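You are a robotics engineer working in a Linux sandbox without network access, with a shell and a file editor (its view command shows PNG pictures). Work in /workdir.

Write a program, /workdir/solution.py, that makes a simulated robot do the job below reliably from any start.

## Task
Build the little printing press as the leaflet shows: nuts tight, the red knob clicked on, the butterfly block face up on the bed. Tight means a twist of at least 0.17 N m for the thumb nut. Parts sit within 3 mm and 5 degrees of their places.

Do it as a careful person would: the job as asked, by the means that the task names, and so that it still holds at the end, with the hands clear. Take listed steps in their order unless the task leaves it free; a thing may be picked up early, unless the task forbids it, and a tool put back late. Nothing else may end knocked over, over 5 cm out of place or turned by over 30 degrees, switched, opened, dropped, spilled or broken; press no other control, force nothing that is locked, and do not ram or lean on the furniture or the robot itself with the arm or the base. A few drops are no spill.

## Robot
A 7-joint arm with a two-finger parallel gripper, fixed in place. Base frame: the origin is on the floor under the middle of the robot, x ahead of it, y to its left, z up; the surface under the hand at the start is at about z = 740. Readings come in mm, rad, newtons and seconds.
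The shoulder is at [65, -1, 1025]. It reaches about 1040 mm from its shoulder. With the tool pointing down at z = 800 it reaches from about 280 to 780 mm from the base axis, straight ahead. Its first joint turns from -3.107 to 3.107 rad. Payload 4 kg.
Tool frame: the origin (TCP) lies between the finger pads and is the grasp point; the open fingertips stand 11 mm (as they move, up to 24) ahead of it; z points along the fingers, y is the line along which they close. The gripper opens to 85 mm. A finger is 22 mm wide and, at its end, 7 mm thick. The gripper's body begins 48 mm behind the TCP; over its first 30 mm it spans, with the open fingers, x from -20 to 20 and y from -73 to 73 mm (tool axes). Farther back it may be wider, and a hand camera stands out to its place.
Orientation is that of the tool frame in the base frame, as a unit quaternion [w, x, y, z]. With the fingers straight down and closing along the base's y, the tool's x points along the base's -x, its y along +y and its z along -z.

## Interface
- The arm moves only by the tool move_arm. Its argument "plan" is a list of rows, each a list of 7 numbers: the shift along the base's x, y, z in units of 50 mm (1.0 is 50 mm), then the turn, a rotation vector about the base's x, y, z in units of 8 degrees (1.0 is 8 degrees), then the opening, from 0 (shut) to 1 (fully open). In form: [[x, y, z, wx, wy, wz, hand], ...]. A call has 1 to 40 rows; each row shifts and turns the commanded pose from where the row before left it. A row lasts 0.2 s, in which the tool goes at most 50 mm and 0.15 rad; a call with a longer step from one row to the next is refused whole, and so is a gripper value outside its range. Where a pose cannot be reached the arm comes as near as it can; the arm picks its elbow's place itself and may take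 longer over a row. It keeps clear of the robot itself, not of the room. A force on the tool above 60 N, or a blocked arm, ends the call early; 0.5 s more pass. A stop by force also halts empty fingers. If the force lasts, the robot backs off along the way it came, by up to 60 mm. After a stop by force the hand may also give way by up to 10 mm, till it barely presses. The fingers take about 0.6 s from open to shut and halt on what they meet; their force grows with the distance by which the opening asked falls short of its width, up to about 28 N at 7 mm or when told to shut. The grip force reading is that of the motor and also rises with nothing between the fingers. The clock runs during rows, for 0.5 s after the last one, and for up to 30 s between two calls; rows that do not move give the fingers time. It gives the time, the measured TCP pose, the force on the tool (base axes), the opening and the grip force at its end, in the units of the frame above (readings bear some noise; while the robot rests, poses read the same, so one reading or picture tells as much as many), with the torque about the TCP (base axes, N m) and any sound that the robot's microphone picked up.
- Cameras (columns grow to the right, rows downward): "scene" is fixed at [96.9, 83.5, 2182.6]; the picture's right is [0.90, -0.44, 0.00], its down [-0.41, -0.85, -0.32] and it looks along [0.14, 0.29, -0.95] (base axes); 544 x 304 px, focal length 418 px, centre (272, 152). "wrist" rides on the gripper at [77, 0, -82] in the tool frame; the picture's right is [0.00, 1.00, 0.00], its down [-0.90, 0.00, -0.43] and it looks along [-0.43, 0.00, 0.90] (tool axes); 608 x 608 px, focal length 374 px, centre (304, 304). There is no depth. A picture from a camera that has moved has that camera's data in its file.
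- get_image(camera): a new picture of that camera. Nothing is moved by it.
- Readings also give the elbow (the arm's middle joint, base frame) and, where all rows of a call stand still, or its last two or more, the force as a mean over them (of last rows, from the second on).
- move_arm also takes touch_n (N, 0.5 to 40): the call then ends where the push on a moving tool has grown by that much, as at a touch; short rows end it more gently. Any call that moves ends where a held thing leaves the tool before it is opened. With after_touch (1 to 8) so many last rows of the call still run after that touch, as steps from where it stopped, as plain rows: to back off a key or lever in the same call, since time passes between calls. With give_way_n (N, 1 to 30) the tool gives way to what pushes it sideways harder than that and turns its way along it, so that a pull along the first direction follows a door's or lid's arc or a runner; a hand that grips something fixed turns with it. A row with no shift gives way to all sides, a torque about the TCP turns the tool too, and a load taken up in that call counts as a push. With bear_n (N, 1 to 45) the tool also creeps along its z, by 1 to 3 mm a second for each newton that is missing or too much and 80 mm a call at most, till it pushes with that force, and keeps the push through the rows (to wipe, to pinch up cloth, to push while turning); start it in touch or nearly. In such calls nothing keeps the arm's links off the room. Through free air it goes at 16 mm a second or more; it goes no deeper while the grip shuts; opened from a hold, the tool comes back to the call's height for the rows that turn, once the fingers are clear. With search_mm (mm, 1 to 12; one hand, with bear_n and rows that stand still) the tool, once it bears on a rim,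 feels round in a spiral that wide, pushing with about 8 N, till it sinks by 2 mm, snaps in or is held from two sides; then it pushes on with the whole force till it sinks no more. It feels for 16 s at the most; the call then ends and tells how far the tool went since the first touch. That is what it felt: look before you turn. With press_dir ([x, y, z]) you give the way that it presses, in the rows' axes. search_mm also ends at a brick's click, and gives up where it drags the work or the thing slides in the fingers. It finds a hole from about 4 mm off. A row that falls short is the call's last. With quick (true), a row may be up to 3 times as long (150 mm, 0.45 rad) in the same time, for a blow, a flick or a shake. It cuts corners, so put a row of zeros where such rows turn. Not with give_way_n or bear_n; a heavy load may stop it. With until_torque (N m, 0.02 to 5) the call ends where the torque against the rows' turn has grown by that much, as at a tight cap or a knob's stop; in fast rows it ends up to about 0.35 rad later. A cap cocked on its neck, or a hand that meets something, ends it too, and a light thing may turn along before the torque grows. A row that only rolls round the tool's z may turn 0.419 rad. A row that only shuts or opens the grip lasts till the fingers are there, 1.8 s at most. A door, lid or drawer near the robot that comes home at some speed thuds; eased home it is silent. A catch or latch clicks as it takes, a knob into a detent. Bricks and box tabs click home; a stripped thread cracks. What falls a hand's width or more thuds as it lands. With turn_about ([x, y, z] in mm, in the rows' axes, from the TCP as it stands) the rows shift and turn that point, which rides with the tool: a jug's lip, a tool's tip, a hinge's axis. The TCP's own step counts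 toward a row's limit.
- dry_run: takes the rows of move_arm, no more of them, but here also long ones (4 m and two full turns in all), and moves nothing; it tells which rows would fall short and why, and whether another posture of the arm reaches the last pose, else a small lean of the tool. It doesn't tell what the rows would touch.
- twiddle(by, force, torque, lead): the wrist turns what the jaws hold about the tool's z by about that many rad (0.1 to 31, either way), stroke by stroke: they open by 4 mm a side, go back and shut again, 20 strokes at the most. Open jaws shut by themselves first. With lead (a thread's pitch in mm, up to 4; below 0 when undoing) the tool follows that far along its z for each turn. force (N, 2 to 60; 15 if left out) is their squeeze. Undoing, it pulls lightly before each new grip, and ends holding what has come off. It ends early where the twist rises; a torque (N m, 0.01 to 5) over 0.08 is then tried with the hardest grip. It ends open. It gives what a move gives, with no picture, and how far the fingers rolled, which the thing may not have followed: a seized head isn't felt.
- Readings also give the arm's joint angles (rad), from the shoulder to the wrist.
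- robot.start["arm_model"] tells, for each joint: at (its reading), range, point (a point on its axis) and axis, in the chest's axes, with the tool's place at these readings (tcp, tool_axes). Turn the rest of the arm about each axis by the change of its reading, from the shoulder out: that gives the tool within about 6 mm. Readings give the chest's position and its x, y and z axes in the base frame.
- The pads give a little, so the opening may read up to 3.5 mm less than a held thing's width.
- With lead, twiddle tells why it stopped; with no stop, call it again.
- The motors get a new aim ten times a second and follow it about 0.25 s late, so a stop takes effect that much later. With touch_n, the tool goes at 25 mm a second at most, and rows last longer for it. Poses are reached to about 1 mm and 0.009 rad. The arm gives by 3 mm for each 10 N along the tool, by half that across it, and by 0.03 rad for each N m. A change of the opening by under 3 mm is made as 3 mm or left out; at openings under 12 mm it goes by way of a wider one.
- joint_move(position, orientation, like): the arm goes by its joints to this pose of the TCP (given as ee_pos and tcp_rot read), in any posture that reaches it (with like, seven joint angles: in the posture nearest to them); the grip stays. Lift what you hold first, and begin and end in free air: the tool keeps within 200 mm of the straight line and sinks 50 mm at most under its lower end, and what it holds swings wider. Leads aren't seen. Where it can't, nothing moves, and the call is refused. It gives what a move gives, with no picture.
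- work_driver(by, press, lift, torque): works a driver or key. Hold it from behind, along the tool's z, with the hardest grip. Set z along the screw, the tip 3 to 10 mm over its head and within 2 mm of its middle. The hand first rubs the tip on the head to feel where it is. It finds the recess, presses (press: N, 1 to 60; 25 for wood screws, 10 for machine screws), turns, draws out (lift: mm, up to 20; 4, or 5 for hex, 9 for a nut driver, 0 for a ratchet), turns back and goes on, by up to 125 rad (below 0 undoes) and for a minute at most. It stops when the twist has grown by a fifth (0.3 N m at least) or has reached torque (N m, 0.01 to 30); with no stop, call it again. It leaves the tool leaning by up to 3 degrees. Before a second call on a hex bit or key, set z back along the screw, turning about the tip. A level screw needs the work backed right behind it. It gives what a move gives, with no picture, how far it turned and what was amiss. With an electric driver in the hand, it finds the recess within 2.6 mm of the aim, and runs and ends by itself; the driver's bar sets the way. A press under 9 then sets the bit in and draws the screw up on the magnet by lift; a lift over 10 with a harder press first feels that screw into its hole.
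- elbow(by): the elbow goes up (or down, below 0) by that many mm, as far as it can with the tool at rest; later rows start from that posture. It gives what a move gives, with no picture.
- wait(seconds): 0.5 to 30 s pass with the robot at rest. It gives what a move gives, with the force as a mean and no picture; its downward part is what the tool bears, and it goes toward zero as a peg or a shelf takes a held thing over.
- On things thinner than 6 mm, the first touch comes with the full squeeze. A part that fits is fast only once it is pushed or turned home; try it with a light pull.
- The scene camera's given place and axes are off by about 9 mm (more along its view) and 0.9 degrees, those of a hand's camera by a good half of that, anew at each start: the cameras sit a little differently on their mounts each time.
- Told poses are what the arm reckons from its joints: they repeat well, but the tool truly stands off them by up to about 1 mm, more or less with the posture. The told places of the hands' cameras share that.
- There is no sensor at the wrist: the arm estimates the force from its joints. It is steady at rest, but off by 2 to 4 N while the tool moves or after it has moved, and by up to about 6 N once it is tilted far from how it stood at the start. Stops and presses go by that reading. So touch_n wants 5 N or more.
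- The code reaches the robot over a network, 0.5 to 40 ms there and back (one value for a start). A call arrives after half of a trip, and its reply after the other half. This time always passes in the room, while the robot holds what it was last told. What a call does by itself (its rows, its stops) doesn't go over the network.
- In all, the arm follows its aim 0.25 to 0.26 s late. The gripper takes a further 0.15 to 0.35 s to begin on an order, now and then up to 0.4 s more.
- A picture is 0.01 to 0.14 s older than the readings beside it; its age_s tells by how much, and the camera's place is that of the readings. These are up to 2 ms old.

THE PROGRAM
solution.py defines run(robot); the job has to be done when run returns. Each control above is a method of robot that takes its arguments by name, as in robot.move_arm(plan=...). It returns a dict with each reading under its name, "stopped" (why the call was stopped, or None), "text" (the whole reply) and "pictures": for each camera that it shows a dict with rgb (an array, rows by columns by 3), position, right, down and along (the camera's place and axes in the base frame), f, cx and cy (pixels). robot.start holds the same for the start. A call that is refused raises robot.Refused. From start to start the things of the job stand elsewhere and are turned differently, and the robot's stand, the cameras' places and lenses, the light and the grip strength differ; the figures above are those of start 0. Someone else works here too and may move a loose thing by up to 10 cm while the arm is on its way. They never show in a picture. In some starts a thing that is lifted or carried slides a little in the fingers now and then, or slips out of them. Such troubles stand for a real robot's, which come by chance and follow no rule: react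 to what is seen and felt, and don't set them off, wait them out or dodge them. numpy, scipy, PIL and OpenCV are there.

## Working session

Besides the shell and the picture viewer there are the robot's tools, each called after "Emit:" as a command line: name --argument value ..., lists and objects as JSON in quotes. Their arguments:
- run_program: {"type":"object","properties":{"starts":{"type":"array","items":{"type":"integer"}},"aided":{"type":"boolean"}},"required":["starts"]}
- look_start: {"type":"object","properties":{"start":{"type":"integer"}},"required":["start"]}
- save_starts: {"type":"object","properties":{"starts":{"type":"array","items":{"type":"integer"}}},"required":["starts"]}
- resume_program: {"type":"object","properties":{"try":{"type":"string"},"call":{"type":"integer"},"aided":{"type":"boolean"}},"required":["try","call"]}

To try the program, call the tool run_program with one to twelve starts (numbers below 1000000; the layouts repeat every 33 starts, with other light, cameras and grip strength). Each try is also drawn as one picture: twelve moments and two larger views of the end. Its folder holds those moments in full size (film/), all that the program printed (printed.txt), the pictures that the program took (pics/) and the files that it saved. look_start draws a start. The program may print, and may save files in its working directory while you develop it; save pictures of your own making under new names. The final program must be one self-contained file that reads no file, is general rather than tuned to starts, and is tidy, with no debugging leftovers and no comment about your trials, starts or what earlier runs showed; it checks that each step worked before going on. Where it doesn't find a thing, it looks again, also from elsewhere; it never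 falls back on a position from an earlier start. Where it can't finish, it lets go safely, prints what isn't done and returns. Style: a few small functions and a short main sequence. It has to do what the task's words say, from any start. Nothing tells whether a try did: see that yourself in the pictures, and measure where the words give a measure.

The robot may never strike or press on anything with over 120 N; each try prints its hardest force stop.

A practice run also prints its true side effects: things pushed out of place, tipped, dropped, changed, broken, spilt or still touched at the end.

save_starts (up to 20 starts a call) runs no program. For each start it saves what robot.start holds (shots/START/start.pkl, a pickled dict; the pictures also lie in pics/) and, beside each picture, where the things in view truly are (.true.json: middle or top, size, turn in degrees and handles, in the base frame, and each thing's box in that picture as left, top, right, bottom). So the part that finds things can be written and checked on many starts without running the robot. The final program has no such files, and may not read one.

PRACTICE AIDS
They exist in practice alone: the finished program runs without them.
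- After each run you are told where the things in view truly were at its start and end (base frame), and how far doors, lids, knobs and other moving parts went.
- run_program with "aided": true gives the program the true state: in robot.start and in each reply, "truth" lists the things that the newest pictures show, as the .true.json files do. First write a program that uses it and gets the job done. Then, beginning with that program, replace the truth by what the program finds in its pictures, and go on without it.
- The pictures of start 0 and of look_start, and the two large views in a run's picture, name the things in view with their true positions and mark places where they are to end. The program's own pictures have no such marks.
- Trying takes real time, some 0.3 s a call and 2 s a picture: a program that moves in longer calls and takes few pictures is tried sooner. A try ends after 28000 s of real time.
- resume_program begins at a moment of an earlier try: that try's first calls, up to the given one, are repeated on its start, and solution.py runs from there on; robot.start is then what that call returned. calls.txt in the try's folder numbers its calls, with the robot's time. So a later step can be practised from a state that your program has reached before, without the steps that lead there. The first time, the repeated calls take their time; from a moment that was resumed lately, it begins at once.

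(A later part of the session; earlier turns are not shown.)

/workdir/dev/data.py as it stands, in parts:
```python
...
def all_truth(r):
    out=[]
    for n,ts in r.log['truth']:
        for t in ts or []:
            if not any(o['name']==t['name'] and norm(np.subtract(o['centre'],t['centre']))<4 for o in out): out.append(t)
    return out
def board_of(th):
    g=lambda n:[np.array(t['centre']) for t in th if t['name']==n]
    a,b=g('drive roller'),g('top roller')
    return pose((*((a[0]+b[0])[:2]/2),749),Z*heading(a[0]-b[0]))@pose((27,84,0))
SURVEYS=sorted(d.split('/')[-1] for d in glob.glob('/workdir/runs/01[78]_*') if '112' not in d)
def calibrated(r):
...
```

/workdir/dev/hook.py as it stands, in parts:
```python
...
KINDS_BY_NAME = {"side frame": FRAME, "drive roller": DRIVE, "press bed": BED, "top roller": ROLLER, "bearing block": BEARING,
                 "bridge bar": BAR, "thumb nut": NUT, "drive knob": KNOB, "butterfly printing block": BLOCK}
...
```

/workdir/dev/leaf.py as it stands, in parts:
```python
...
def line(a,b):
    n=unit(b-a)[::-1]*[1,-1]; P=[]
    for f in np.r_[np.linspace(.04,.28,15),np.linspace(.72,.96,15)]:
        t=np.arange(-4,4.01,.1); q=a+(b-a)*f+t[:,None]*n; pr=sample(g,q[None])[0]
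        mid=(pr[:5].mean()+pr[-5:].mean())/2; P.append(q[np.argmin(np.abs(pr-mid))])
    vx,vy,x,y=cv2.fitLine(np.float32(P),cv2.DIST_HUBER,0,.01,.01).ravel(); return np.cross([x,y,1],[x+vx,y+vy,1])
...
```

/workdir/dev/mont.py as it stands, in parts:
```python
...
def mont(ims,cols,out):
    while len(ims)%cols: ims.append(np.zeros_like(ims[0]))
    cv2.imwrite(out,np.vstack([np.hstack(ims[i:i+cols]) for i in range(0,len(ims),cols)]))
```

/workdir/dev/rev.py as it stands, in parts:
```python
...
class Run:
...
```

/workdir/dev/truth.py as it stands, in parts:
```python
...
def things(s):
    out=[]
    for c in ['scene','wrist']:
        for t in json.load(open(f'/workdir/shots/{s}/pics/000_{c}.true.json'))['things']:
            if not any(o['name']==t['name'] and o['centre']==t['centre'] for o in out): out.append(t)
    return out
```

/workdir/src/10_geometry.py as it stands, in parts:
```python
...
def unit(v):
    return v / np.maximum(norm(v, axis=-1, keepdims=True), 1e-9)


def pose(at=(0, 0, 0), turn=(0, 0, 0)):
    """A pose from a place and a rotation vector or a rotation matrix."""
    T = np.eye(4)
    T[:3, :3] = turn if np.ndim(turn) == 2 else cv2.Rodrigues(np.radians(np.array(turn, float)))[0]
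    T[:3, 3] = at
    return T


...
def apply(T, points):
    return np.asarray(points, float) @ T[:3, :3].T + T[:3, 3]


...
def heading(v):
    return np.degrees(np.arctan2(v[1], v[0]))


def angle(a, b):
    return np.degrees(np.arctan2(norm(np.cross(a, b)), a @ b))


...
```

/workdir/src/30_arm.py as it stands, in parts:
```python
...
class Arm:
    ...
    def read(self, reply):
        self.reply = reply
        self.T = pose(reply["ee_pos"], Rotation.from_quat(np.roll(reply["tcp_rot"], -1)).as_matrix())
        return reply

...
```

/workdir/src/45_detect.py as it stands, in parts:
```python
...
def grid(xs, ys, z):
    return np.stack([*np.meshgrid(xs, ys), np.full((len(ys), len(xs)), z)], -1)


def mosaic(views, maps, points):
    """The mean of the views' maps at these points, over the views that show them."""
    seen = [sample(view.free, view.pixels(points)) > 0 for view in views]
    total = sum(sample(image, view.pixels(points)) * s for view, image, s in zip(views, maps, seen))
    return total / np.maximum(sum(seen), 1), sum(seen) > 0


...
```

```bash
cd /workdir && cat src/50_cell.py src/70_skills.py
```

```text
# ---------------------------------------------------------------- the work place

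CRUISE = 897.0
LEVEL = (4, 4, 0.2, 0.1, 0.1, 3)
CLOSE_IN = (14, 10, 8, 6, 4, 3, 2, 2, 1.5, 1, 1, 1)


class Trouble(Exception):
    pass


class Thing:
    def __init__(self, kind, T):
        self.kind, self.T, self.seated = kind, T, False


def viewpoint(target, distance, head, lean):
    """The tool's pose that shows the target in the part of the picture that the fingers leave free."""
    camera = down(head, lean) @ MOUNT
    return pose(target - apply(camera, distance * unit(np.array([0, -0.15, 1])))) @ down(head, lean)


def bearing(point):
    return heading(point - SHOULDER)


class Cell:
    """The arm, its camera, and what is known of the things on the table."""

    def __init__(self, robot):
        self.robot, self.arm, self.skew = robot, Arm(robot), np.eye(4)
        self.board, self.base, self.fixtures, self.things = None, None, [], []
        self.held, self.hold = None, None

    def bodies(self, but=None):
        """The shapes and poses of the base and of the parts."""
        return [(BASE, self.base)] + [(t.kind.shape, t.T) for t in self.things if t is not but]

    def room(self, tool, opening, but=None, enough=12.0):
        return clearance(hand(round(opening)), tool, self.fixtures + self.bodies(but), enough)

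    def raised(self, T):
        """The pose lifted till the hand and what it holds pass over everything, and drawn in to stay within reach."""
        points = hand(round(self.arm.opening)).corners if not self.held else np.r_[
            hand(self.held.kind.grip).corners, apply(self.hold, self.held.kind.shape.corners)]
        T = pose(Z * max(0, CRUISE - apply(T, points)[:, 2].min())) @ T
        while posture(T)[0] > 723.5:
            T = pose(-3 * unit((T[:3, 3] - SHOULDER) * (1, 1, 0))) @ T
        return T

    def travel(self, goal):
        """Up, over and slowly down."""
        arm, over = self.arm, self.raised(goal)
        up = self.raised(arm.aim)
        if not (arm.follow([up] + arc(up, over), step=40, rest=2 * np.allclose(over, goal))
                and (np.allclose(over, goal) or arm.follow([goal], step=13, rest=2))):
            raise Trouble("the arm was stopped on its way: " + str(arm.reply["stopped"]))

    def snap(self):
        picture = self.robot.get_image(camera="wrist")["pictures"]["wrist"]
        return View(picture, self.skew, self.arm.reply["opening"])

    def look(self, target, distance, turn=0, lean=0):
        """A picture of the target, from as near the wished turn and lean as the arm gets."""
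        for dt, dl in sorted(product(range(-90, 91, 15), range(-20, 51, 5)), key=lambda d: abs(d[0]) + 2 * abs(d[1])):
            T = viewpoint(target, distance, bearing(target) + turn + dt, lean + dl)
            if reachable(T) and self.room(T, self.arm.opening, enough=20) >= 20:
                self.travel(T)
                return self.snap()
        raise Trouble("a place can't be looked at")

    def calibrate(self):
        """Looks at the base from all round, which tells how the camera sits on its mount."""
        target = apply(self.base, Z * 60)
        views = [self.look(target, distance, turn, lean) for distance, turn, lean in
                 ((260, -140, 0), (230, -90, -15), (300, -45, 20), (230, 0, -15), (300, 45, 20), (230, 90, -15), (260, 140, 0))]
        self.base, quality = fit(BASE, self.base, views, (20, 20, 1, 0.3, 0.3, 10), CLOSE_IN, mount=True)
        self.skew = inv(views[0].told) @ views[0].T
        return quality
# ---------------------------------------------------------------- taking and placing


def upright(kind, T):
    """The same part, described so that its own z points as far up as its symmetry allows."""
    if kind.axis is X:
        return T @ pose(turn=X * heading(T[2, [2, 1]] * (1, -1)))
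    return max((T @ turn for turn in kind.turns), key=lambda U: U[2, 2])


def ways_in(kind, goal):
    """The poses in which the part fills its place."""
    spins = [pose(turn=Z * a) for a in range(0, 360, 30)] if kind.axis is Z else kind.turns
    return [goal @ spin for spin in spins if spin[2, 2] > 0]


def back(tool, distance):
    return tool @ pose(-Z * distance)


def opening_for(width):
    return min(width + 14, 85)


def leeway(cell, thing, T, grip, width):
    """How much room the hand has, up to 6 mm, when it takes the part at the pose T; below zero where it can't."""
    tool = T @ grip
    if tool[2, 2] > -0.5 or not (reachable(tool) and reachable(back(tool, 45))) or cell.room(tool, width, thing, 1) < 0.8:
        return -1
    others = cell.bodies(thing) + cell.fixtures[2:]
    return min(clearance(hand(opening_for(width)), back(tool, d), others, 7.5) for d in (0, 20, 45)) - 1.5


def plan_build(cell, thing, goal):
    """The best grasp that takes the part from where it is into its place, with the pose that it gets there."""
    kind, options = thing.kind, []
    for grip in kind.grasps:
        puts = [(abs(posture(target @ grip)[3]), target) for target in ways_in(kind, goal)
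                if reachable(target @ grip) and reachable(pose(Z * (kind.entry + 14)) @ target @ grip)]
        room = leeway(cell, thing, thing.T, grip, kind.grip) if puts else -1
        if room > 0:
            roll, target = min(puts, key=lambda p: p[0])
            options.append((roll / 60 + abs(posture(thing.T @ grip)[3]) / 100 - room, grip, target))
    return min(options, key=lambda o: o[0])[1:] if options else None


def take(cell, thing, grip, width):
    """Grasps the part, after a last look at it, and lifts it."""
    arm, shape = cell.arm, thing.kind.shape
    arm.opening = opening_for(width)
    cell.travel(back(thing.T @ grip, 45))
    T, quality = fit(shape, thing.T, [cell.snap()], (3, 3, 0.2, 0.2, 0.2, 3), covers=cell.bodies(thing))
    if quality < 0.4:
        raise Trouble(f"the {thing.kind.name} is no longer where it was")
    thing.T = T
    tool = T @ grip
    arm.follow([back(tool, 40), back(tool, 25)], step=13)
    if not arm.follow([tool], touch_n=8):
        raise Trouble(f"the fingers met something at the {thing.kind.name}")
    if not -4.5 < arm.grip(0) - width < 2.5:
        arm.grip(opening_for(width))
        raise Trouble(f"the fingers missed the {thing.kind.name}")
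    cell.held, cell.hold = thing, inv(arm.T) @ T
    cell.hold[1, 3] = inv(grip)[1, 3]
    arm.shift(Z * 25, step=10)


def see_held(cell, view):
    """Finds how the part sits in the fingers; its depth there is mostly taken on trust."""
    T, quality = fit(cell.held.kind.shape, view.tool @ cell.hold, [view], (2, 0.3, 0.05, 0.2, 0.6, 0.2), (8, 6, 4, 3, 2, 1.5, 1, 1),
                     frame=view.tool)
    cell.held.T, cell.hold = T, inv(view.tool) @ T
    return quality


def see_base(cell, view, site):
    T, quality = fit(BASE, cell.base, [view], (4, 4, 0.02, 0.01, 0.01, 0.5), covers=cell.bodies()[1:], focus=apply(cell.base, site))
    for thing in cell.things:
        if thing.seated:
            thing.T = T @ inv(cell.base) @ thing.T
    cell.base = T
    return quality


def sight(cell, place, way):
    """From a picture of the held part and the press: the tool's pose with the part in its place."""
    view, kind = cell.snap(), cell.held.kind
    see_held(cell, view)
    see_base(cell, view, place[:3, 3] + way * (kind.entry + kind.shape.low[2]))
    goal = cell.base @ place
    if kind in (BEARING, KNOB):
        guide = min((t for t in cell.things if t.seated and t.kind is (FRAME if kind is BEARING else DRIVE)), key=lambda t: norm(t.T[:3, 3] - goal[:3, 3]))
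        nominal = cell.base @ guide.place
        guide.T, quality = fit(guide.kind.shape, nominal, [view], (1, 1, 0.02, 0.02, 0.02, 1), covers=cell.bodies(guide), focus=goal[:3, 3])
        print("   guide", np.round(offset(guide.place, inv(cell.base) @ guide.T), 2), round(quality, 2))
        goal = guide.T @ inv(nominal) @ goal
    return goal @ inv(cell.hold)


def release(cell, width):
    arm = cell.arm
    cell.held.T = arm.T @ cell.hold
    arm.grip(width + 6)
    cell.held = None
    arm.follow([back(arm.aim, 45)], step=13, rest=1)


def insert(cell, place):
    arm, thing = cell.arm, cell.held
    kind = thing.kind
    cell.travel(pose(Z * (kind.entry + 14)) @ cell.base @ place @ inv(cell.hold))
    tool, left = sight(cell, place, Z), kind.entry
    for attempt in range(6):
        arm.settle(pose(Z * (left + 2)) @ tool)
        arm.shift(Z * (tool[2, 3] - 1 - arm.T[2, 3]), touch_n=7)
        left = arm.T[2, 3] - tool[2, 3]
        print(kind.name, "left", np.round(offset(tool, arm.T), 1), bool(arm.reply["stopped"]), arm.reply["contact_force"])
        if left < 2.5 or kind is NUT:
            break
        tool = sight(cell, place, Z)
    else:
        raise Trouble("stuck")
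    thing.seated, thing.place = True, place
    if kind is NUT:
        return
    release(cell, kind.grip)
    view = cell.snap()
    see_base(cell, view, place[:3, 3])
    thing.T, quality = fit(kind.shape, cell.base @ place, [view], (2, 2, 0.5, 1, 1, 2), covers=cell.bodies(thing))
    print("  seen", np.round(offset(place, inv(cell.base) @ thing.T), 1), round(quality, 2))


def build(cell, kind, at):
    thing = min((t for t in cell.things if t.kind is kind and not t.seated), key=lambda t: norm(t.T[:3, 3] - apply(cell.base, at)))
    cell.arm.opening = 85
    views = [cell.look(thing.T[:3, 3], 200, turn) for turn in (-40, 40)]
    T, quality = fit(kind.shape, thing.T, views, (5, 5, 1, 1, 1, 5), covers=cell.bodies(thing))
    print(kind.name, "fit", np.round(offset(thing.T, T), 1), round(quality, 2))
    thing.T = upright(kind, T)
    if kind is NUT:
        thing.T = thing.T @ pose(turn=Z * heading((inv(thing.T) @ cell.board)[:3, 0]))
    grip, target = plan_build(cell, thing, cell.base @ pose(at))
    place = inv(cell.base) @ target
    take(cell, thing, grip, kind.grip)
    insert(cell, place)
```

```bash
cd /workdir && cat build.sh dev/hook.py dev/rev.py dev/data.py dev/truth.py dev/m_survey.py dev/main_aided.py; nproc; free -g
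```

```text
#!/bin/bash
# build.sh [dev main file] [python assignments]  -> solution.py
cd /workdir
python - "$@" <<'PY'
import sys,glob
s="\n\n".join(open(f).read().strip("\n")+"\n" for f in sorted(glob.glob("src/*.py")))
if len(sys.argv)>1:
    s+=open("dev/hook.py").read()+"\nSTATE=None\nLAST=15\n"
    for a in sys.argv[2:]:
        if a.startswith("resume="):
            import pickle,base64
            folder,step=a[7:].split(":")
            st=[x for x in pickle.load(open(glob.glob(f"runs/{folder}*/log.pkl")[0],"rb"))["states"] if x["step"]==eval(step)][-1]
            print("resume at call",st["n"]); s+=f"STATE={base64.b64encode(pickle.dumps(st))!r}\n"
        else: s+=a+"\n"
    s+=open(sys.argv[1]).read()
open("solution.py","w").write(s)
PY


# ================================================================ development only
import pickle as _pickle, base64 as _b64, time as _time, traceback as _tb
KINDS_BY_NAME = {"side frame": FRAME, "drive roller": DRIVE, "press bed": BED, "top roller": ROLLER, "bearing block": BEARING,
                 "bridge bar": BAR, "thumb nut": NUT, "drive knob": KNOB, "butterfly printing block": BLOCK}
_ALL = {k.name: k for k in KINDS_BY_NAME.values()}
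LOG = dict(calls=[], fits=[], states=[], truth=[])


class Recorder:
    def __init__(self, robot):
        self._r, self.start, self.Refused, self.n = robot, robot.start, robot.Refused, 0
        LOG["truth"].append((0, robot.start.get("truth")))

    def __getattr__(self, name):
        f = getattr(self._r, name)

        def call(**k):
            r = f(**k)
            self.n += 1
            for p in (r.get("pictures") or {}).values():
                p["n"] = self.n
            if r.get("truth"):
                LOG["truth"].append((self.n, r["truth"]))
            LOG["calls"].append((self.n, name, {a: (b if a != "plan" else np.float32(b)) for a, b in k.items()},
                                 {a: b for a, b in r.items() if a not in ("pictures", "truth")}))
            return r
        return call


_View_init = View.__init__


def _init(self, picture, *a, **k):
    _View_init(self, picture, *a, **k)
    self.n = picture.get("n", 0)


View.__init__ = _init
_fit = fit


def _shape_name(shape):
    return next((n for n, k in _ALL.items() if k.shape is shape), "base" if shape is BASE else "other")


def fit(shape, T, views, *a, **k):
    U, q = _fit(shape, T, views, *a, **k)
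    import sys
    LOG["fits"].append((sys._getframe(1).f_code.co_name, _shape_name(shape), T, U, q, [(v.n, v.T.copy()) for v in views]))
    return U, q


def save_state(cell, step):
    s = dict(step=step, n=cell.robot.n, skew=cell.skew, board=cell.board, base=cell.base, aim=cell.arm.aim, opening=cell.arm.opening,
             things=[(t.kind.name, {a: b for a, b in vars(t).items() if a != "kind"}) for t in cell.things], hold=cell.hold,
             held=cell.things.index(cell.held) if cell.held else None)
    LOG["states"].append(_pickle.loads(_pickle.dumps(s)))


def load_state(cell, s):
    cell.robot.n = s['n']
    cell.skew, cell.board, cell.base, cell.arm.aim, cell.arm.opening, cell.hold = s["skew"], s["board"], s["base"], s["aim"], s["opening"], s["hold"]
    cell.things = []
    for name, d in s["things"]:
        t = Thing(_ALL[name], d["T"]); vars(t).update(d); cell.things.append(t)
    cell.held = None if s["held"] is None else cell.things[s["held"]]
    cell.fixtures = fixtures(cell.board)


def dump():
    _pickle.dump(LOG, open("log.pkl", "wb"))
"""review of a run: overlays of the logged fits"""
import sys,pickle,glob,json;sys.path.insert(0,'/workdir/dev')
from mont import *
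for f in sorted(glob.glob('/workdir/src/*.py')): exec(open(f).read())
exec(open('/workdir/dev/hook.py').read().split('class Recorder')[0])
np.set_printoptions(suppress=True,precision=2,linewidth=200)
SH={n:k.shape for n,k in _ALL.items()}; SH['base']=BASE
class Run:
    def __init__(s,name):
        s.dir=glob.glob(f'/workdir/runs/{name}*')[0]; s.log=pickle.load(open(s.dir+'/log.pkl','rb'))
        s.calls={c[0]:c for c in s.log['calls']}; s.fits=s.log['fits']
        pics=sorted(glob.glob(s.dir+'/pics/*_wrist.png'),key=lambda f:int(f.split('/')[-1].split('_')[0]))
        ns=[c[0] for c in s.log['calls'] if c[1]=='get_image' and c[2]['camera']=='wrist']
        s.ns=ns; s.pics=dict(zip(ns[::-1],pics[::-1])); s.pics[0]=pics[0]
    def picture(s,n):
        f=s.pics[n][:-4]
        j=json.load(open(f+'.json')); 
        p=dict(rgb=cv2.imread(f+'.png')[:,:,::-1].copy())
        p.update(j); return p
    def view(s,n,T=None,skew=np.eye(4)):
        op=[c[3]['opening'] for c in s.log['calls'] if c[0]<=n and 'opening' in c[3]]
        v=View(s.picture(n),skew,op[-1] if op else 85); v.n=n
        if T is not None: v.T=T
        return v
def draw(v,items,centre=None,half=150,size=500):
    c=np.array([304,304]) if centre is None else v.pixels(centre)
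    k=size/(2*half); M=np.array([[k,0,size/2-k*c[0]],[0,k,size/2-k*c[1]]])
    im=cv2.warpAffine(v.rgb[:,:,::-1],M,(size,size),flags=cv2.INTER_CUBIC)
    for i,(shape,T) in enumerate(items):
        idx=v.outline(shape,T,[o for j,o in enumerate(items) if j!=i])
        for p in v.pixels(apply(T,shape.points[idx])):
            q=M@np.r_[p,1]; cv2.circle(im,(int(q[0]*8),int(q[1]*8)),8,[(0,255,0),(255,0,255),(0,255,255),(255,255,0)][i%4],-1,cv2.LINE_AA,3)
    cv2.putText(im,str(getattr(v,'n','')),(4,16),0,.5,(255,255,255),2);cv2.putText(im,str(getattr(v,'n','')),(4,16),0,.5,(0,0,0),1)
    return im
def show(run,ns,half=150,size=500,cols=3,out='/workdir/pics/a.png',centre=True):
    ims=[]
    for n in ns:
        fs=[f for f in run.fits if any(m==n for m,_ in f[5])]
        if not fs: ims.append(draw(run.view(n),[],None,304,size)); continue
        v=run.view(n,[T for m,T in fs[-1][5] if m==n][0])
        items=[(SH[f[1]],f[3]) for f in fs if f[1] in SH]
        c=[f[3][:3,3] for f in fs if f[1]!='base']
        ims.append(draw(v,items,c[0] if c and centre else None,half,size))
    mont(ims,cols,out)
exec(open('/workdir/dev/rev.py').read())
from truth import things
def all_truth(r):
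    out=[]
    for n,ts in r.log['truth']:
        for t in ts or []:
            if not any(o['name']==t['name'] and norm(np.subtract(o['centre'],t['centre']))<4 for o in out): out.append(t)
    return out
def board_of(th):
    g=lambda n:[np.array(t['centre']) for t in th if t['name']==n]
    a,b=g('drive roller'),g('top roller')
    return pose((*((a[0]+b[0])[:2]/2),749),Z*heading(a[0]-b[0]))@pose((27,84,0))
SURVEYS=sorted(d.split('/')[-1] for d in glob.glob('/workdir/runs/01[78]_*') if '112' not in d)
def calibrated(r):
    import os
    f=r.dir+'/cal.pkl'
    if not os.path.exists(f):
        t=next(t for t in all_truth(r) if t['name']=='press base')
        V=[r.view(n) for n in r.ns[8:15]]
        T,q=fit(BASE,pose((*t['centre'][:2],749),Z*t['yaw']),V,(20,20,.1,.1,.1,10),CLOSE_IN,mount=True)
        pickle.dump((T,inv(V[0].told)@V[0].T),open(f,'wb'))
    T,E=pickle.load(open(f,'rb'))
    return T,E,[r.view(n,skew=E) for n in r.ns[:15]]
import json,numpy as np
def things(s):
    out=[]
    for c in ['scene','wrist']:
        for t in json.load(open(f'/workdir/shots/{s}/pics/000_{c}.true.json'))['things']:
            if not any(o['name']==t['name'] and o['centre']==t['centre'] for o in out): out.append(t)
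    return out


def run(robot):
    cell = Cell(Recorder(robot))
    try:
        p = robot.start["pictures"]
        cell.board = find_board([View(p["scene"]), View(p["wrist"], opening=85)])
        cell.fixtures, cell.base = fixtures(cell.board), cell.board
        spots = [(x, -90) for x in (-300, -100, 100, 300)] + [(x, 100) for x in (300, 100, -100, -300)]
        views = [cell.look(apply(cell.board, (x, y, 0)), 330, 0, 10) for x, y in spots]
        t = next(t for n, ts in LOG["truth"] for t in ts if t["name"] == "press base")
        cell.base = pose((*t["centre"][:2], BOARD_TOP), Z * t["yaw"])
        q = cell.calibrate()
        print(round(q, 2), np.round(offset(np.eye(4), cell.skew), 2))
        save_state(cell, 0)
    except Exception:
        print(_tb.format_exc()[-500:])
    dump()


def from_truth(cell, things):
    pos = {t["name"]: t for t in things}
    for t in things:
        c = np.array(t["centre"], float)
        if t["name"] == "press base":
            cell.base = pose((c[0], c[1], BOARD_TOP), Z * t["yaw"])
        elif t["name"] in KINDS_BY_NAME:
            k = KINDS_BY_NAME[t["name"]]
            T = pose(c, Z * (t["yaw"] + (90 if k.axis is X else 0)))
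            cell.things.append(Thing(k, T @ pose(X * {"drive roller": -7, "knob": 3}.get(k.name, 0))))
    a, b = (next(t.T for t in cell.things if t.kind is k) for k in (DRIVE, ROLLER))
    cell.board = pose((*((a + b)[:2, 3] / 2), BOARD_TOP), Z * heading(a[:3, 3] - b[:3, 3])) @ pose((27, 84, 0))
    cell.fixtures = fixtures(cell.board)


def run(robot):
    cell = Cell(Recorder(robot))
    try:
        if STATE:
            s = _pickle.loads(_b64.b64decode(STATE)); load_state(cell, s); first = s["step"]
            cell.base[2, 3] = 749
            for t in cell.things:
                if t.seated and not hasattr(t, 'place'):
                    at = min((a for k, a in STEPS if k is t.kind), key=lambda a: norm(apply(cell.base, a) - t.T[:3, 3]))
                    t.place = min(ways_in(t.kind, pose(at)), key=lambda P: norm(offset(cell.base @ P, t.T)[3:]))
        else:
            seen = []
            for t in robot.start["truth"]:
                if not any(o["name"] == t["name"] and o["centre"] == t["centre"] for o in seen):
                    seen.append(t)
            from_truth(cell, seen); first = 0
            print("calib", cell.calibrate(), np.round(offset(np.eye(4), cell.skew), 2), np.round(offset(np.eye(4), cell.base), 2))
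        for i, (kind, at) in list(enumerate(STEPS))[first:LAST]:
            save_state(cell, i)
            build(cell, kind, at)
        save_state(cell, LAST)
        experiment(cell)
    except Exception:
        print(_tb.format_exc()[-900:])
    dump()
2
               total        used        free      shared  buff/cache   available
Mem:               3           0           3           0           0           3
Swap:              0           0           0
```

```bash
cd /workdir && ls runs | tail -30 && cat dev/exp.py && cat dev/mont.py && ls runs/013_start4 && tail -5 runs/013_start4/calls.txt; ls runs/014* runs/015* runs/016*; cat shots/4/pics/000_scene.true.json | head -c 2500
```

```text
002_start1
005_start4
006_start4
007_start4
008_start4
009_start4
010_start4
011_start3
012_start37
013_start4
014_start4
015_start4
016_start4
017_start100
017_start104
017_start105
017_start106
017_start107
017_start111
018_start109
018_start110
018_start112
018_start116
018_start117
018_start119
018_start126
018_start128
018_start129
018_start130


def brief(r):
    return [l for l in r["text"].split("\n") if not l.startswith(("joint", "elbow", "chest", "tcp_rot"))]


def experiment(cell):
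    arm = cell.arm
    for by in (6.28, 12):
        r = arm.read(cell.robot.twiddle(by=by, lead=1, torque=0.22))
        print(brief(r))
        cell.snap()
import cv2,numpy as np,glob,sys
def mont(ims,cols,out):
    while len(ims)%cols: ims.append(np.zeros_like(ims[0]))
    cv2.imwrite(out,np.vstack([np.hstack(ims[i:i+cols]) for i in range(0,len(ims),cols)]))
calls.txt
film
film.png
log.pkl
pics
printed.txt
solution.py
171 265.9 s get_image
172 267.1 s move_arm
173 268.3 s move_arm
174 273.0 s move_arm
175 274.1 s move_arm
runs/014_start4:
calls.txt
film
film.png
log.pkl
pics
printed.txt
solution.py

runs/015_start4:
calls.txt
film
film.png
log.pkl
pics
printed.txt
solution.py

runs/016_start4:
calls.txt
film
film.png
log.pkl
pics
printed.txt
solution.py
{"time_s": 0.0, "things": [{"name": "press base", "centre": [390.0, 375.0, 813.0], "size": [160.0, 170.0, 129.0], "yaw": -45.0, "tilt": 0, "foot_top_z": [749.0, 878.0], "box": [246, 119, 321, 190]}, {"name": "side frame", "centre": [248.0, 569.0, 795.0], "size": [24.0, 72.0, 93.0], "yaw": -129.0, "tilt": 0, "foot_top_z": [749.0, 842.0], "box": [200, 176, 227, 204]}, {"name": "bearing block", "centre": [267.0, 630.0, 760.0], "size": [21.0, 22.0, 22.0], "yaw": -150.0, "tilt": 0, "foot_top_z": [749.0, 771.0], "box": [191, 180, 201, 189]}, {"name": "bridge bar", "centre": [234.0, 694.0, 754.0], "size": [14.0, 72.0, 10.0], "yaw": -15.0, "tilt": 0, "foot_top_z": [749.0, 759.0], "box": [162, 188, 186, 200]}, {"name": "side frame", "centre": [580.0, 247.0, 795.0], "size": [24.0, 72.0, 93.0], "yaw": 77.0, "tilt": 0, "foot_top_z": [749.0, 842.0], "box": [320, 79, 336, 113]}, {"name": "bearing block", "centre": [485.0, 57.0, 760.0], "size": [21.0, 22.0, 22.0], "yaw": 51.0, "tilt": 0, "foot_top_z": [749.0, 771.0], "box": [381, 127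, 392, 137]}, {"name": "bridge bar", "centre": [507.0, 179.0, 754.0], "size": [14.0, 72.0, 10.0], "yaw": -128.0, "tilt": 0, "foot_top_z": [749.0, 759.0], "box": [338, 115, 356, 134]}, {"name": "drive roller", "centre": [454.0, 149.0, 774.0], "size": [30.0, 30.0, 123.0], "yaw": -135.0, "tilt": 90, "foot_top_z": [758.0, 790.0], "box": [342, 125, 372, 152]}, {"name": "top roller", "centre": [125.0, 478.0, 774.0], "size": [30.0, 30.0, 109.0], "yaw": -135.0, "tilt": 90, "foot_top_z": [758.0, 790.0], "box": [224, 223, 257, 251]}, {"name": "press bed", "centre": [231.0, 407.0, 753.0], "size": [58.0, 180.0, 8.0], "yaw": -43.0, "tilt": 0, "foot_top_z": [749.0, 757.0], "box": [242, 176, 296, 233]}, {"name": "butterfly printing block", "centre": [443.0, 247.0, 754.0], "size": [46.0, 46.0, 10.0], "yaw": -51.0, "tilt": 0, "foot_top_z": [749.0, 759.0], "box": [315, 131, 335, 151]}, {"name": "thumb nut", "centre": [29.0, 617.0, 746.0], "size": [23.0, 23.0, 13.0], "yaw": -3.0, "tilt": 0, "foot_top_z": [740.0, 753.0], "box": [185, 264, 194, 272]}, {"name": "thumb nut", "centre": [361.0, 614.0, 746.0], "size": [23.0, 23.0, 13.0], "yaw": -128.0, "tilt": 0, "foot_top_z": [740.0, 753.0], "box": [203, 153, 211, 161]}, {"name": "thumb nut", "centre": [621.0, 88.0, 755.0], "size": [23.0, 23.0, 13.0], "yaw": 105.0, "tilt": 0, "foot_top_z": [749.0, 762.0]}, {"name": "thumb nut", "centre": [401.0, 117.0, 755.0], "size": [23.0, 23.0, 13.0], "yaw": -175.0, "tilt": 0, "fo
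```

```bash
cd /workdir && cat > /tmp/a.py <<'E'
exec(open('/workdir/dev/data.py').read())
r=Run(SURVEYS[0]); print(SURVEYS)
T,E,V=calibrated(r)
mont([cv2.resize(v.rgb[:,:,::-1],(456,456),interpolation=cv2.INTER_AREA) for v in V[:8]],4,'/workdir/pics/a.png')
E
OMP_NUM_THREADS=1 python /tmp/a.py
```

```text
['017_start100', '017_start104', '017_start105', '017_start106', '017_start107', '017_start111', '018_start109', '018_start110', '018_start116', '018_start117', '018_start119', '018_start126', '018_start128', '018_start129', '018_start130']
```

View /workdir/pics/a.png

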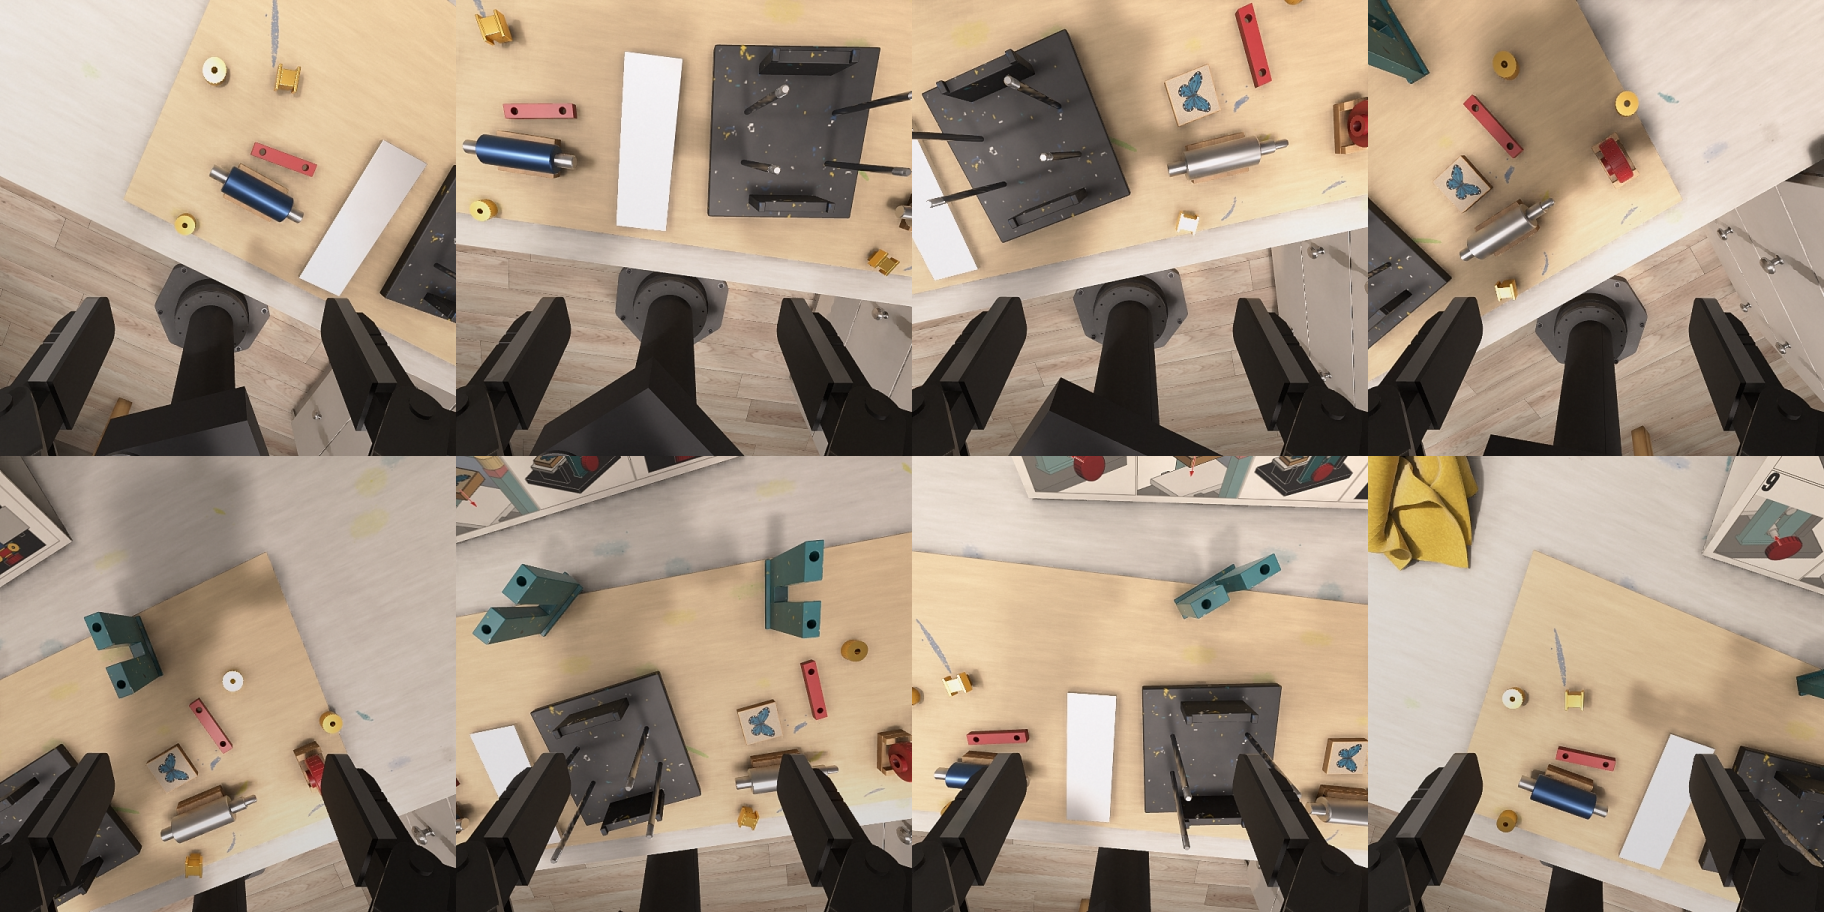

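```bash
cd /workdir && cat > /tmp/a.py <<'E'
exec(open('/workdir/dev/data.py').read())
from collections import Counter
c=Counter()
for s in range(33):
    th=things(s)
    for t in th: c[t['name']]+=1
print(c)
for s in range(33):
    th=things(s)
    try: B=board_of(th)
    except Exception: continue
    out=[]
    for t in th:
        if t['name'] not in KINDS_BY_NAME and t['name']!='press base':
            p=apply(inv(B),t['centre']); out.append(f"{t['name'][:9]} {p[0]:.0f},{p[1]:.0f} y{(t['yaw']-heading(B[:3,0])+180)%360-180:.0f} {[int(x) for x in t['size']] if s<2 else ''}")
    if s<8: print(s,' | '.join(out))
ims=[]
for name in SURVEYS[:8]:
    r=Run(name); T,E,V=calibrated(r); ims.append(cv2.resize(V[5 if len(ims)%2 else 6].rgb[:304,:,::-1],(456,228),interpolation=cv2.INTER_AREA))
for s in (1,5,18,29): ims.append(cv2.resize(cv2.imread(f'/workdir/shots/{s}/pics/000_scene.png'),(456,228),interpolation=cv2.INTER_AREA))
mont(ims,4,'/workdir/pics/a.png')
E
OMP_NUM_THREADS=1 python /tmp/a.py
```

```text
Counter({'thumb nut': 131, 'side frame': 66, 'bridge bar': 66, 'bearing block': 65, 'press base': 33, 'drive roller': 33, 'top roller': 33, 'press bed': 33, 'butterfly printing block': 33, 'drive knob': 33, 'press board': 2})
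0 
1 
2 
3 
4 
5 
6 
7 
```

View /workdir/pics/a.png

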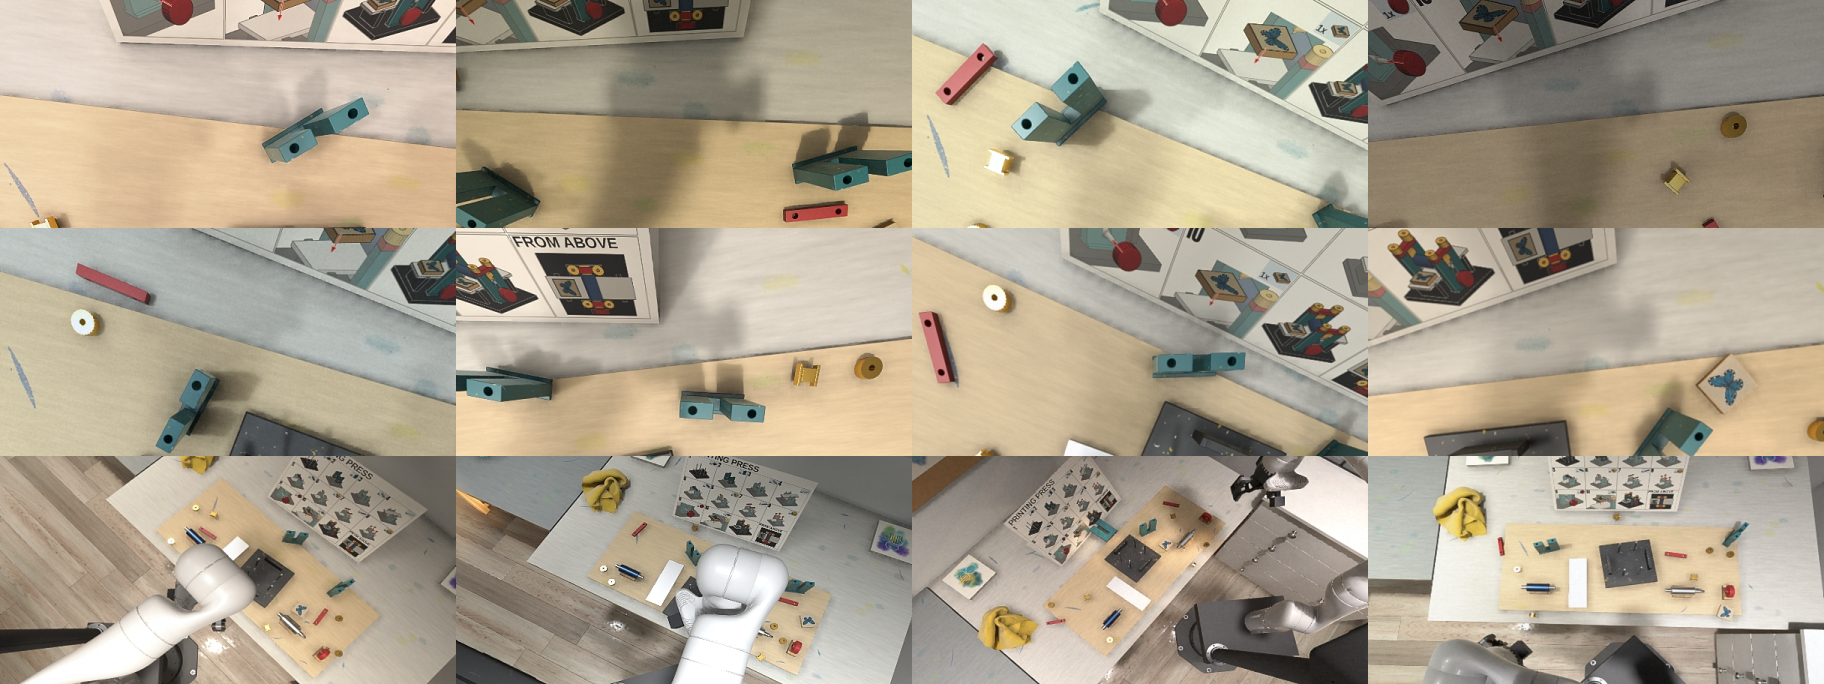

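```bash
cd /workdir && cat > /tmp/a.py <<'E'
exec(open('/workdir/dev/data.py').read())
from scipy.optimize import minimize
ims=[]
for name in SURVEYS:
    r=Run(name); th=all_truth(r); B=board_of(th)
    L=[t for t in th if t['name'] not in KINDS_BY_NAME and t['name']!='press base']
    print(name,[(t['name'],np.round(apply(inv(B),t['centre'])).tolist(),t['size'],round((t['yaw']-heading(B[:3,0])+180)%360-180)) for t in L if 'board' not in t['name']])
E
OMP_NUM_THREADS=1 python /tmp/a.py; cat dev/leaf.py | head -40
```

```text
017_start100 []
017_start104 []
017_start105 []
017_start106 []
017_start107 []
017_start111 []
018_start109 []
018_start110 []
018_start116 []
018_start117 []
018_start119 []
import sys;sys.path.insert(0,'dev')
from models import *
im=cv2.imread('runs/007_start4/pics/010_wrist.png')[::-1,::-1].copy()
# base corners in the 2x crop (offset 120,200; panel at 740,720)
c=np.array([[945,958],[1293,956],[1284,1258],[956,1260]],float); c=(c-[740,720]+.5)/2-.5+[120,200]
g=cv2.cvtColor(im,cv2.COLOR_BGR2GRAY).astype(np.float32)
def line(a,b):
    n=unit(b-a)[::-1]*[1,-1]; P=[]
    for f in np.r_[np.linspace(.04,.28,15),np.linspace(.72,.96,15)]:
        t=np.arange(-4,4.01,.1); q=a+(b-a)*f+t[:,None]*n; pr=sample(g,q[None])[0]
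        mid=(pr[:5].mean()+pr[-5:].mean())/2; P.append(q[np.argmin(np.abs(pr-mid))])
    vx,vy,x,y=cv2.fitLine(np.float32(P),cv2.DIST_HUBER,0,.01,.01).ravel(); return np.cross([x,y,1],[x+vx,y+vy,1])
Ls=[line(c[i],c[(i+1)%4]) for i in range(4)]
c2=np.array([np.cross(Ls[i-1],Ls[i]) for i in range(4)]); c2=c2[:,:2]/c2[:,2:]; print(c2-c)
s=6
H=cv2.getPerspectiveTransform(np.float32(c2),np.float32((np.array([[-85,-80],[85,-80],[85,80],[-85,80]])+[100,90])*s))
r=cv2.warpPerspective(im,H,(200*s,180*s),flags=cv2.INTER_CUBIC)
gr=cv2.cvtColor(r,cv2.COLOR_BGR2GRAY).astype(float)
def prof(p,off):
    d=np.abs(np.gradient(cv2.GaussianBlur(p[None],(0,0),1.5)[0])); 
    ex=[i for i in range(8,len(p)-8) if p[i]==p[i-8:i+9].min() and min(p[i-8:i].max(),p[i:i+9].max())-p[i]>5]
    print('dark lines',[round(i/s-off,1) for i in ex])
prof(gr[(90-21)*s:(90-19)*s].mean(0),100);prof(gr[(90+19)*s:(90+21)*s].mean(0),100);prof(gr[(90+25)*s:(90+27)*s].mean(0),100)
prof(gr[:,(100-75)*s:(100-70)*s].mean(1),90); prof(gr[:,(100+40)*s:(100+50)*s].mean(1),90)
r=np.clip(r*1.5,0,255).astype(np.uint8)
for x in range(-90,100,10): cv2.line(r,((x+100)*s,0),((x+100)*s,14),(0,0,255)); cv2.putText(r,str(x),((x+100)*s-12,28),0,.4,(0,0,255))
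for y in range(-80,90,10): cv2.line(r,(0,(y+90)*s),(14,(y+90)*s),(0,0,255)); cv2.putText(r,str(y),(16,(y+90)*s+4),0,.4,(0,0,255))
for a in (-1,1):
  for b in (-1,1): cv2.drawMarker(r,(int((100+25*a)*s),int((90+44.5*b)*s)),(0,255,0))
cv2.imwrite('pics/a.png',r)Traceback (most recent call last):
  File "/tmp/a.py", line 7, in <module>
    print(name,[(t['name'],np.round(apply(inv(B),t['centre'])).tolist(),t['size'],round((t['yaw']-heading(B[:3,0])+180)%360-180)) for t in L if 'board' not in t['name']])
                                                                        ~^^^^^^^^
KeyError: 'size'
```

```bash
cd /workdir && cat > /tmp/a.py <<'E'
exec(open('/workdir/dev/data.py').read())
sift=cv2.SIFT_create(contrastThreshold=0.01); ims=[]
for name in ['017_start100','017_start105','017_start107','018_start110','018_start117','018_start128']:
    r=Run(name); T,E,V=calibrated(r); B=board_of(all_truth(r))
    F=[sift.detectAndCompute(cv2.cvtColor(v.rgb,cv2.COLOR_RGB2GRAY),None) for v in V]
    P=[]
    for i in range(4,15):
      for j in range(i+1,15):
        for m,n in cv2.BFMatcher().knnMatch(F[i][1],F[j][1],k=2):
            if m.distance>.7*n.distance: continue
            o=[V[k].T[:3,3] for k in (i,j)]; d=[unit(V[k].T[:3,:3]@np.r_[(np.array(p)-V[k].centre)/V[k].f,1]) for k,p in ((i,F[i][0][m.queryIdx].pt),(j,F[j][0][m.trainIdx].pt))]
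            if angle(*d)<12: continue
            s=np.linalg.lstsq(np.c_[d[0],-d[1]],o[1]-o[0],rcond=None)[0]; a,b=o[0]+s[0]*d[0],o[1]+s[1]*d[1]
            q=apply(inv(B),(a+b)/2)
            if norm(a-b)<1.5 and q[1]>200 and 3<q[2]<250: P.append(q)
    P=np.array(P)
    best=None
    for _ in range(300):
        a,b,c=P[np.random.choice(len(P),3,False)]; n=unit(np.cross(b-a,c-a)); k=abs((P-a)@n)<1
        if best is None or k.sum()>best.sum(): best=k
    Q=P[best]; n=np.linalg.svd(Q-Q.mean(0))[2][2]; n*=np.sign(n[2])
    x=unit(np.cross(Z,n)); up=np.cross(n,x); o=Q.mean(0); o=o-up*(o[2]+9)/up[2]; o=o-x*o[0]/x[0]
    print(name,len(P),len(Q),'tilt',round(angle(n,Z),1),'yaw',round(heading(x),1),'foot',o)
    L=B@pose(o,np.array([x,up,n]).T)
    pts=apply(L,grid(np.arange(-330,330,1.),np.arange(180,-20,-1.),0))
    g,seen=zip(*[mosaic(V,[v.image[...,c] for v in V],pts) for c in (2,1,0)])
    im=np.uint8(np.stack(g,-1).clip(0,255)).copy()
    for t in range(0,660,30): cv2.line(im,(t,195),(t,199),(0,0,255))
    cv2.line(im,(0,180),(8,180),(0,0,255)); ims.append(im)
mont([cv2.resize(i,None,fx=1.4,fy=1.4) for i in ims],2,'/workdir/pics/a.png')
E
OMP_NUM_THREADS=1 python /tmp/a.py
```

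```text
017_start100 46 46 tilt 61.6 yaw 5.6 foot [  0.   244.11  -9.  ]
017_start105 96 96 tilt 71.8 yaw -3.7 foot [  0.   248.74  -9.  ]
017_start107 101 38 tilt 62.9 yaw -4.6 foot [  0.   241.99  -9.  ]
018_start110 653 346 tilt 60.5 yaw 10.3 foot [  0.   234.89  -9.  ]
018_start117 326 326 tilt 44.9 yaw 3.4 foot [  0.   224.14  -9.  ]
018_start128 316 179 tilt 61.5 yaw 0.6 foot [  0.   221.16  -9.  ]
```

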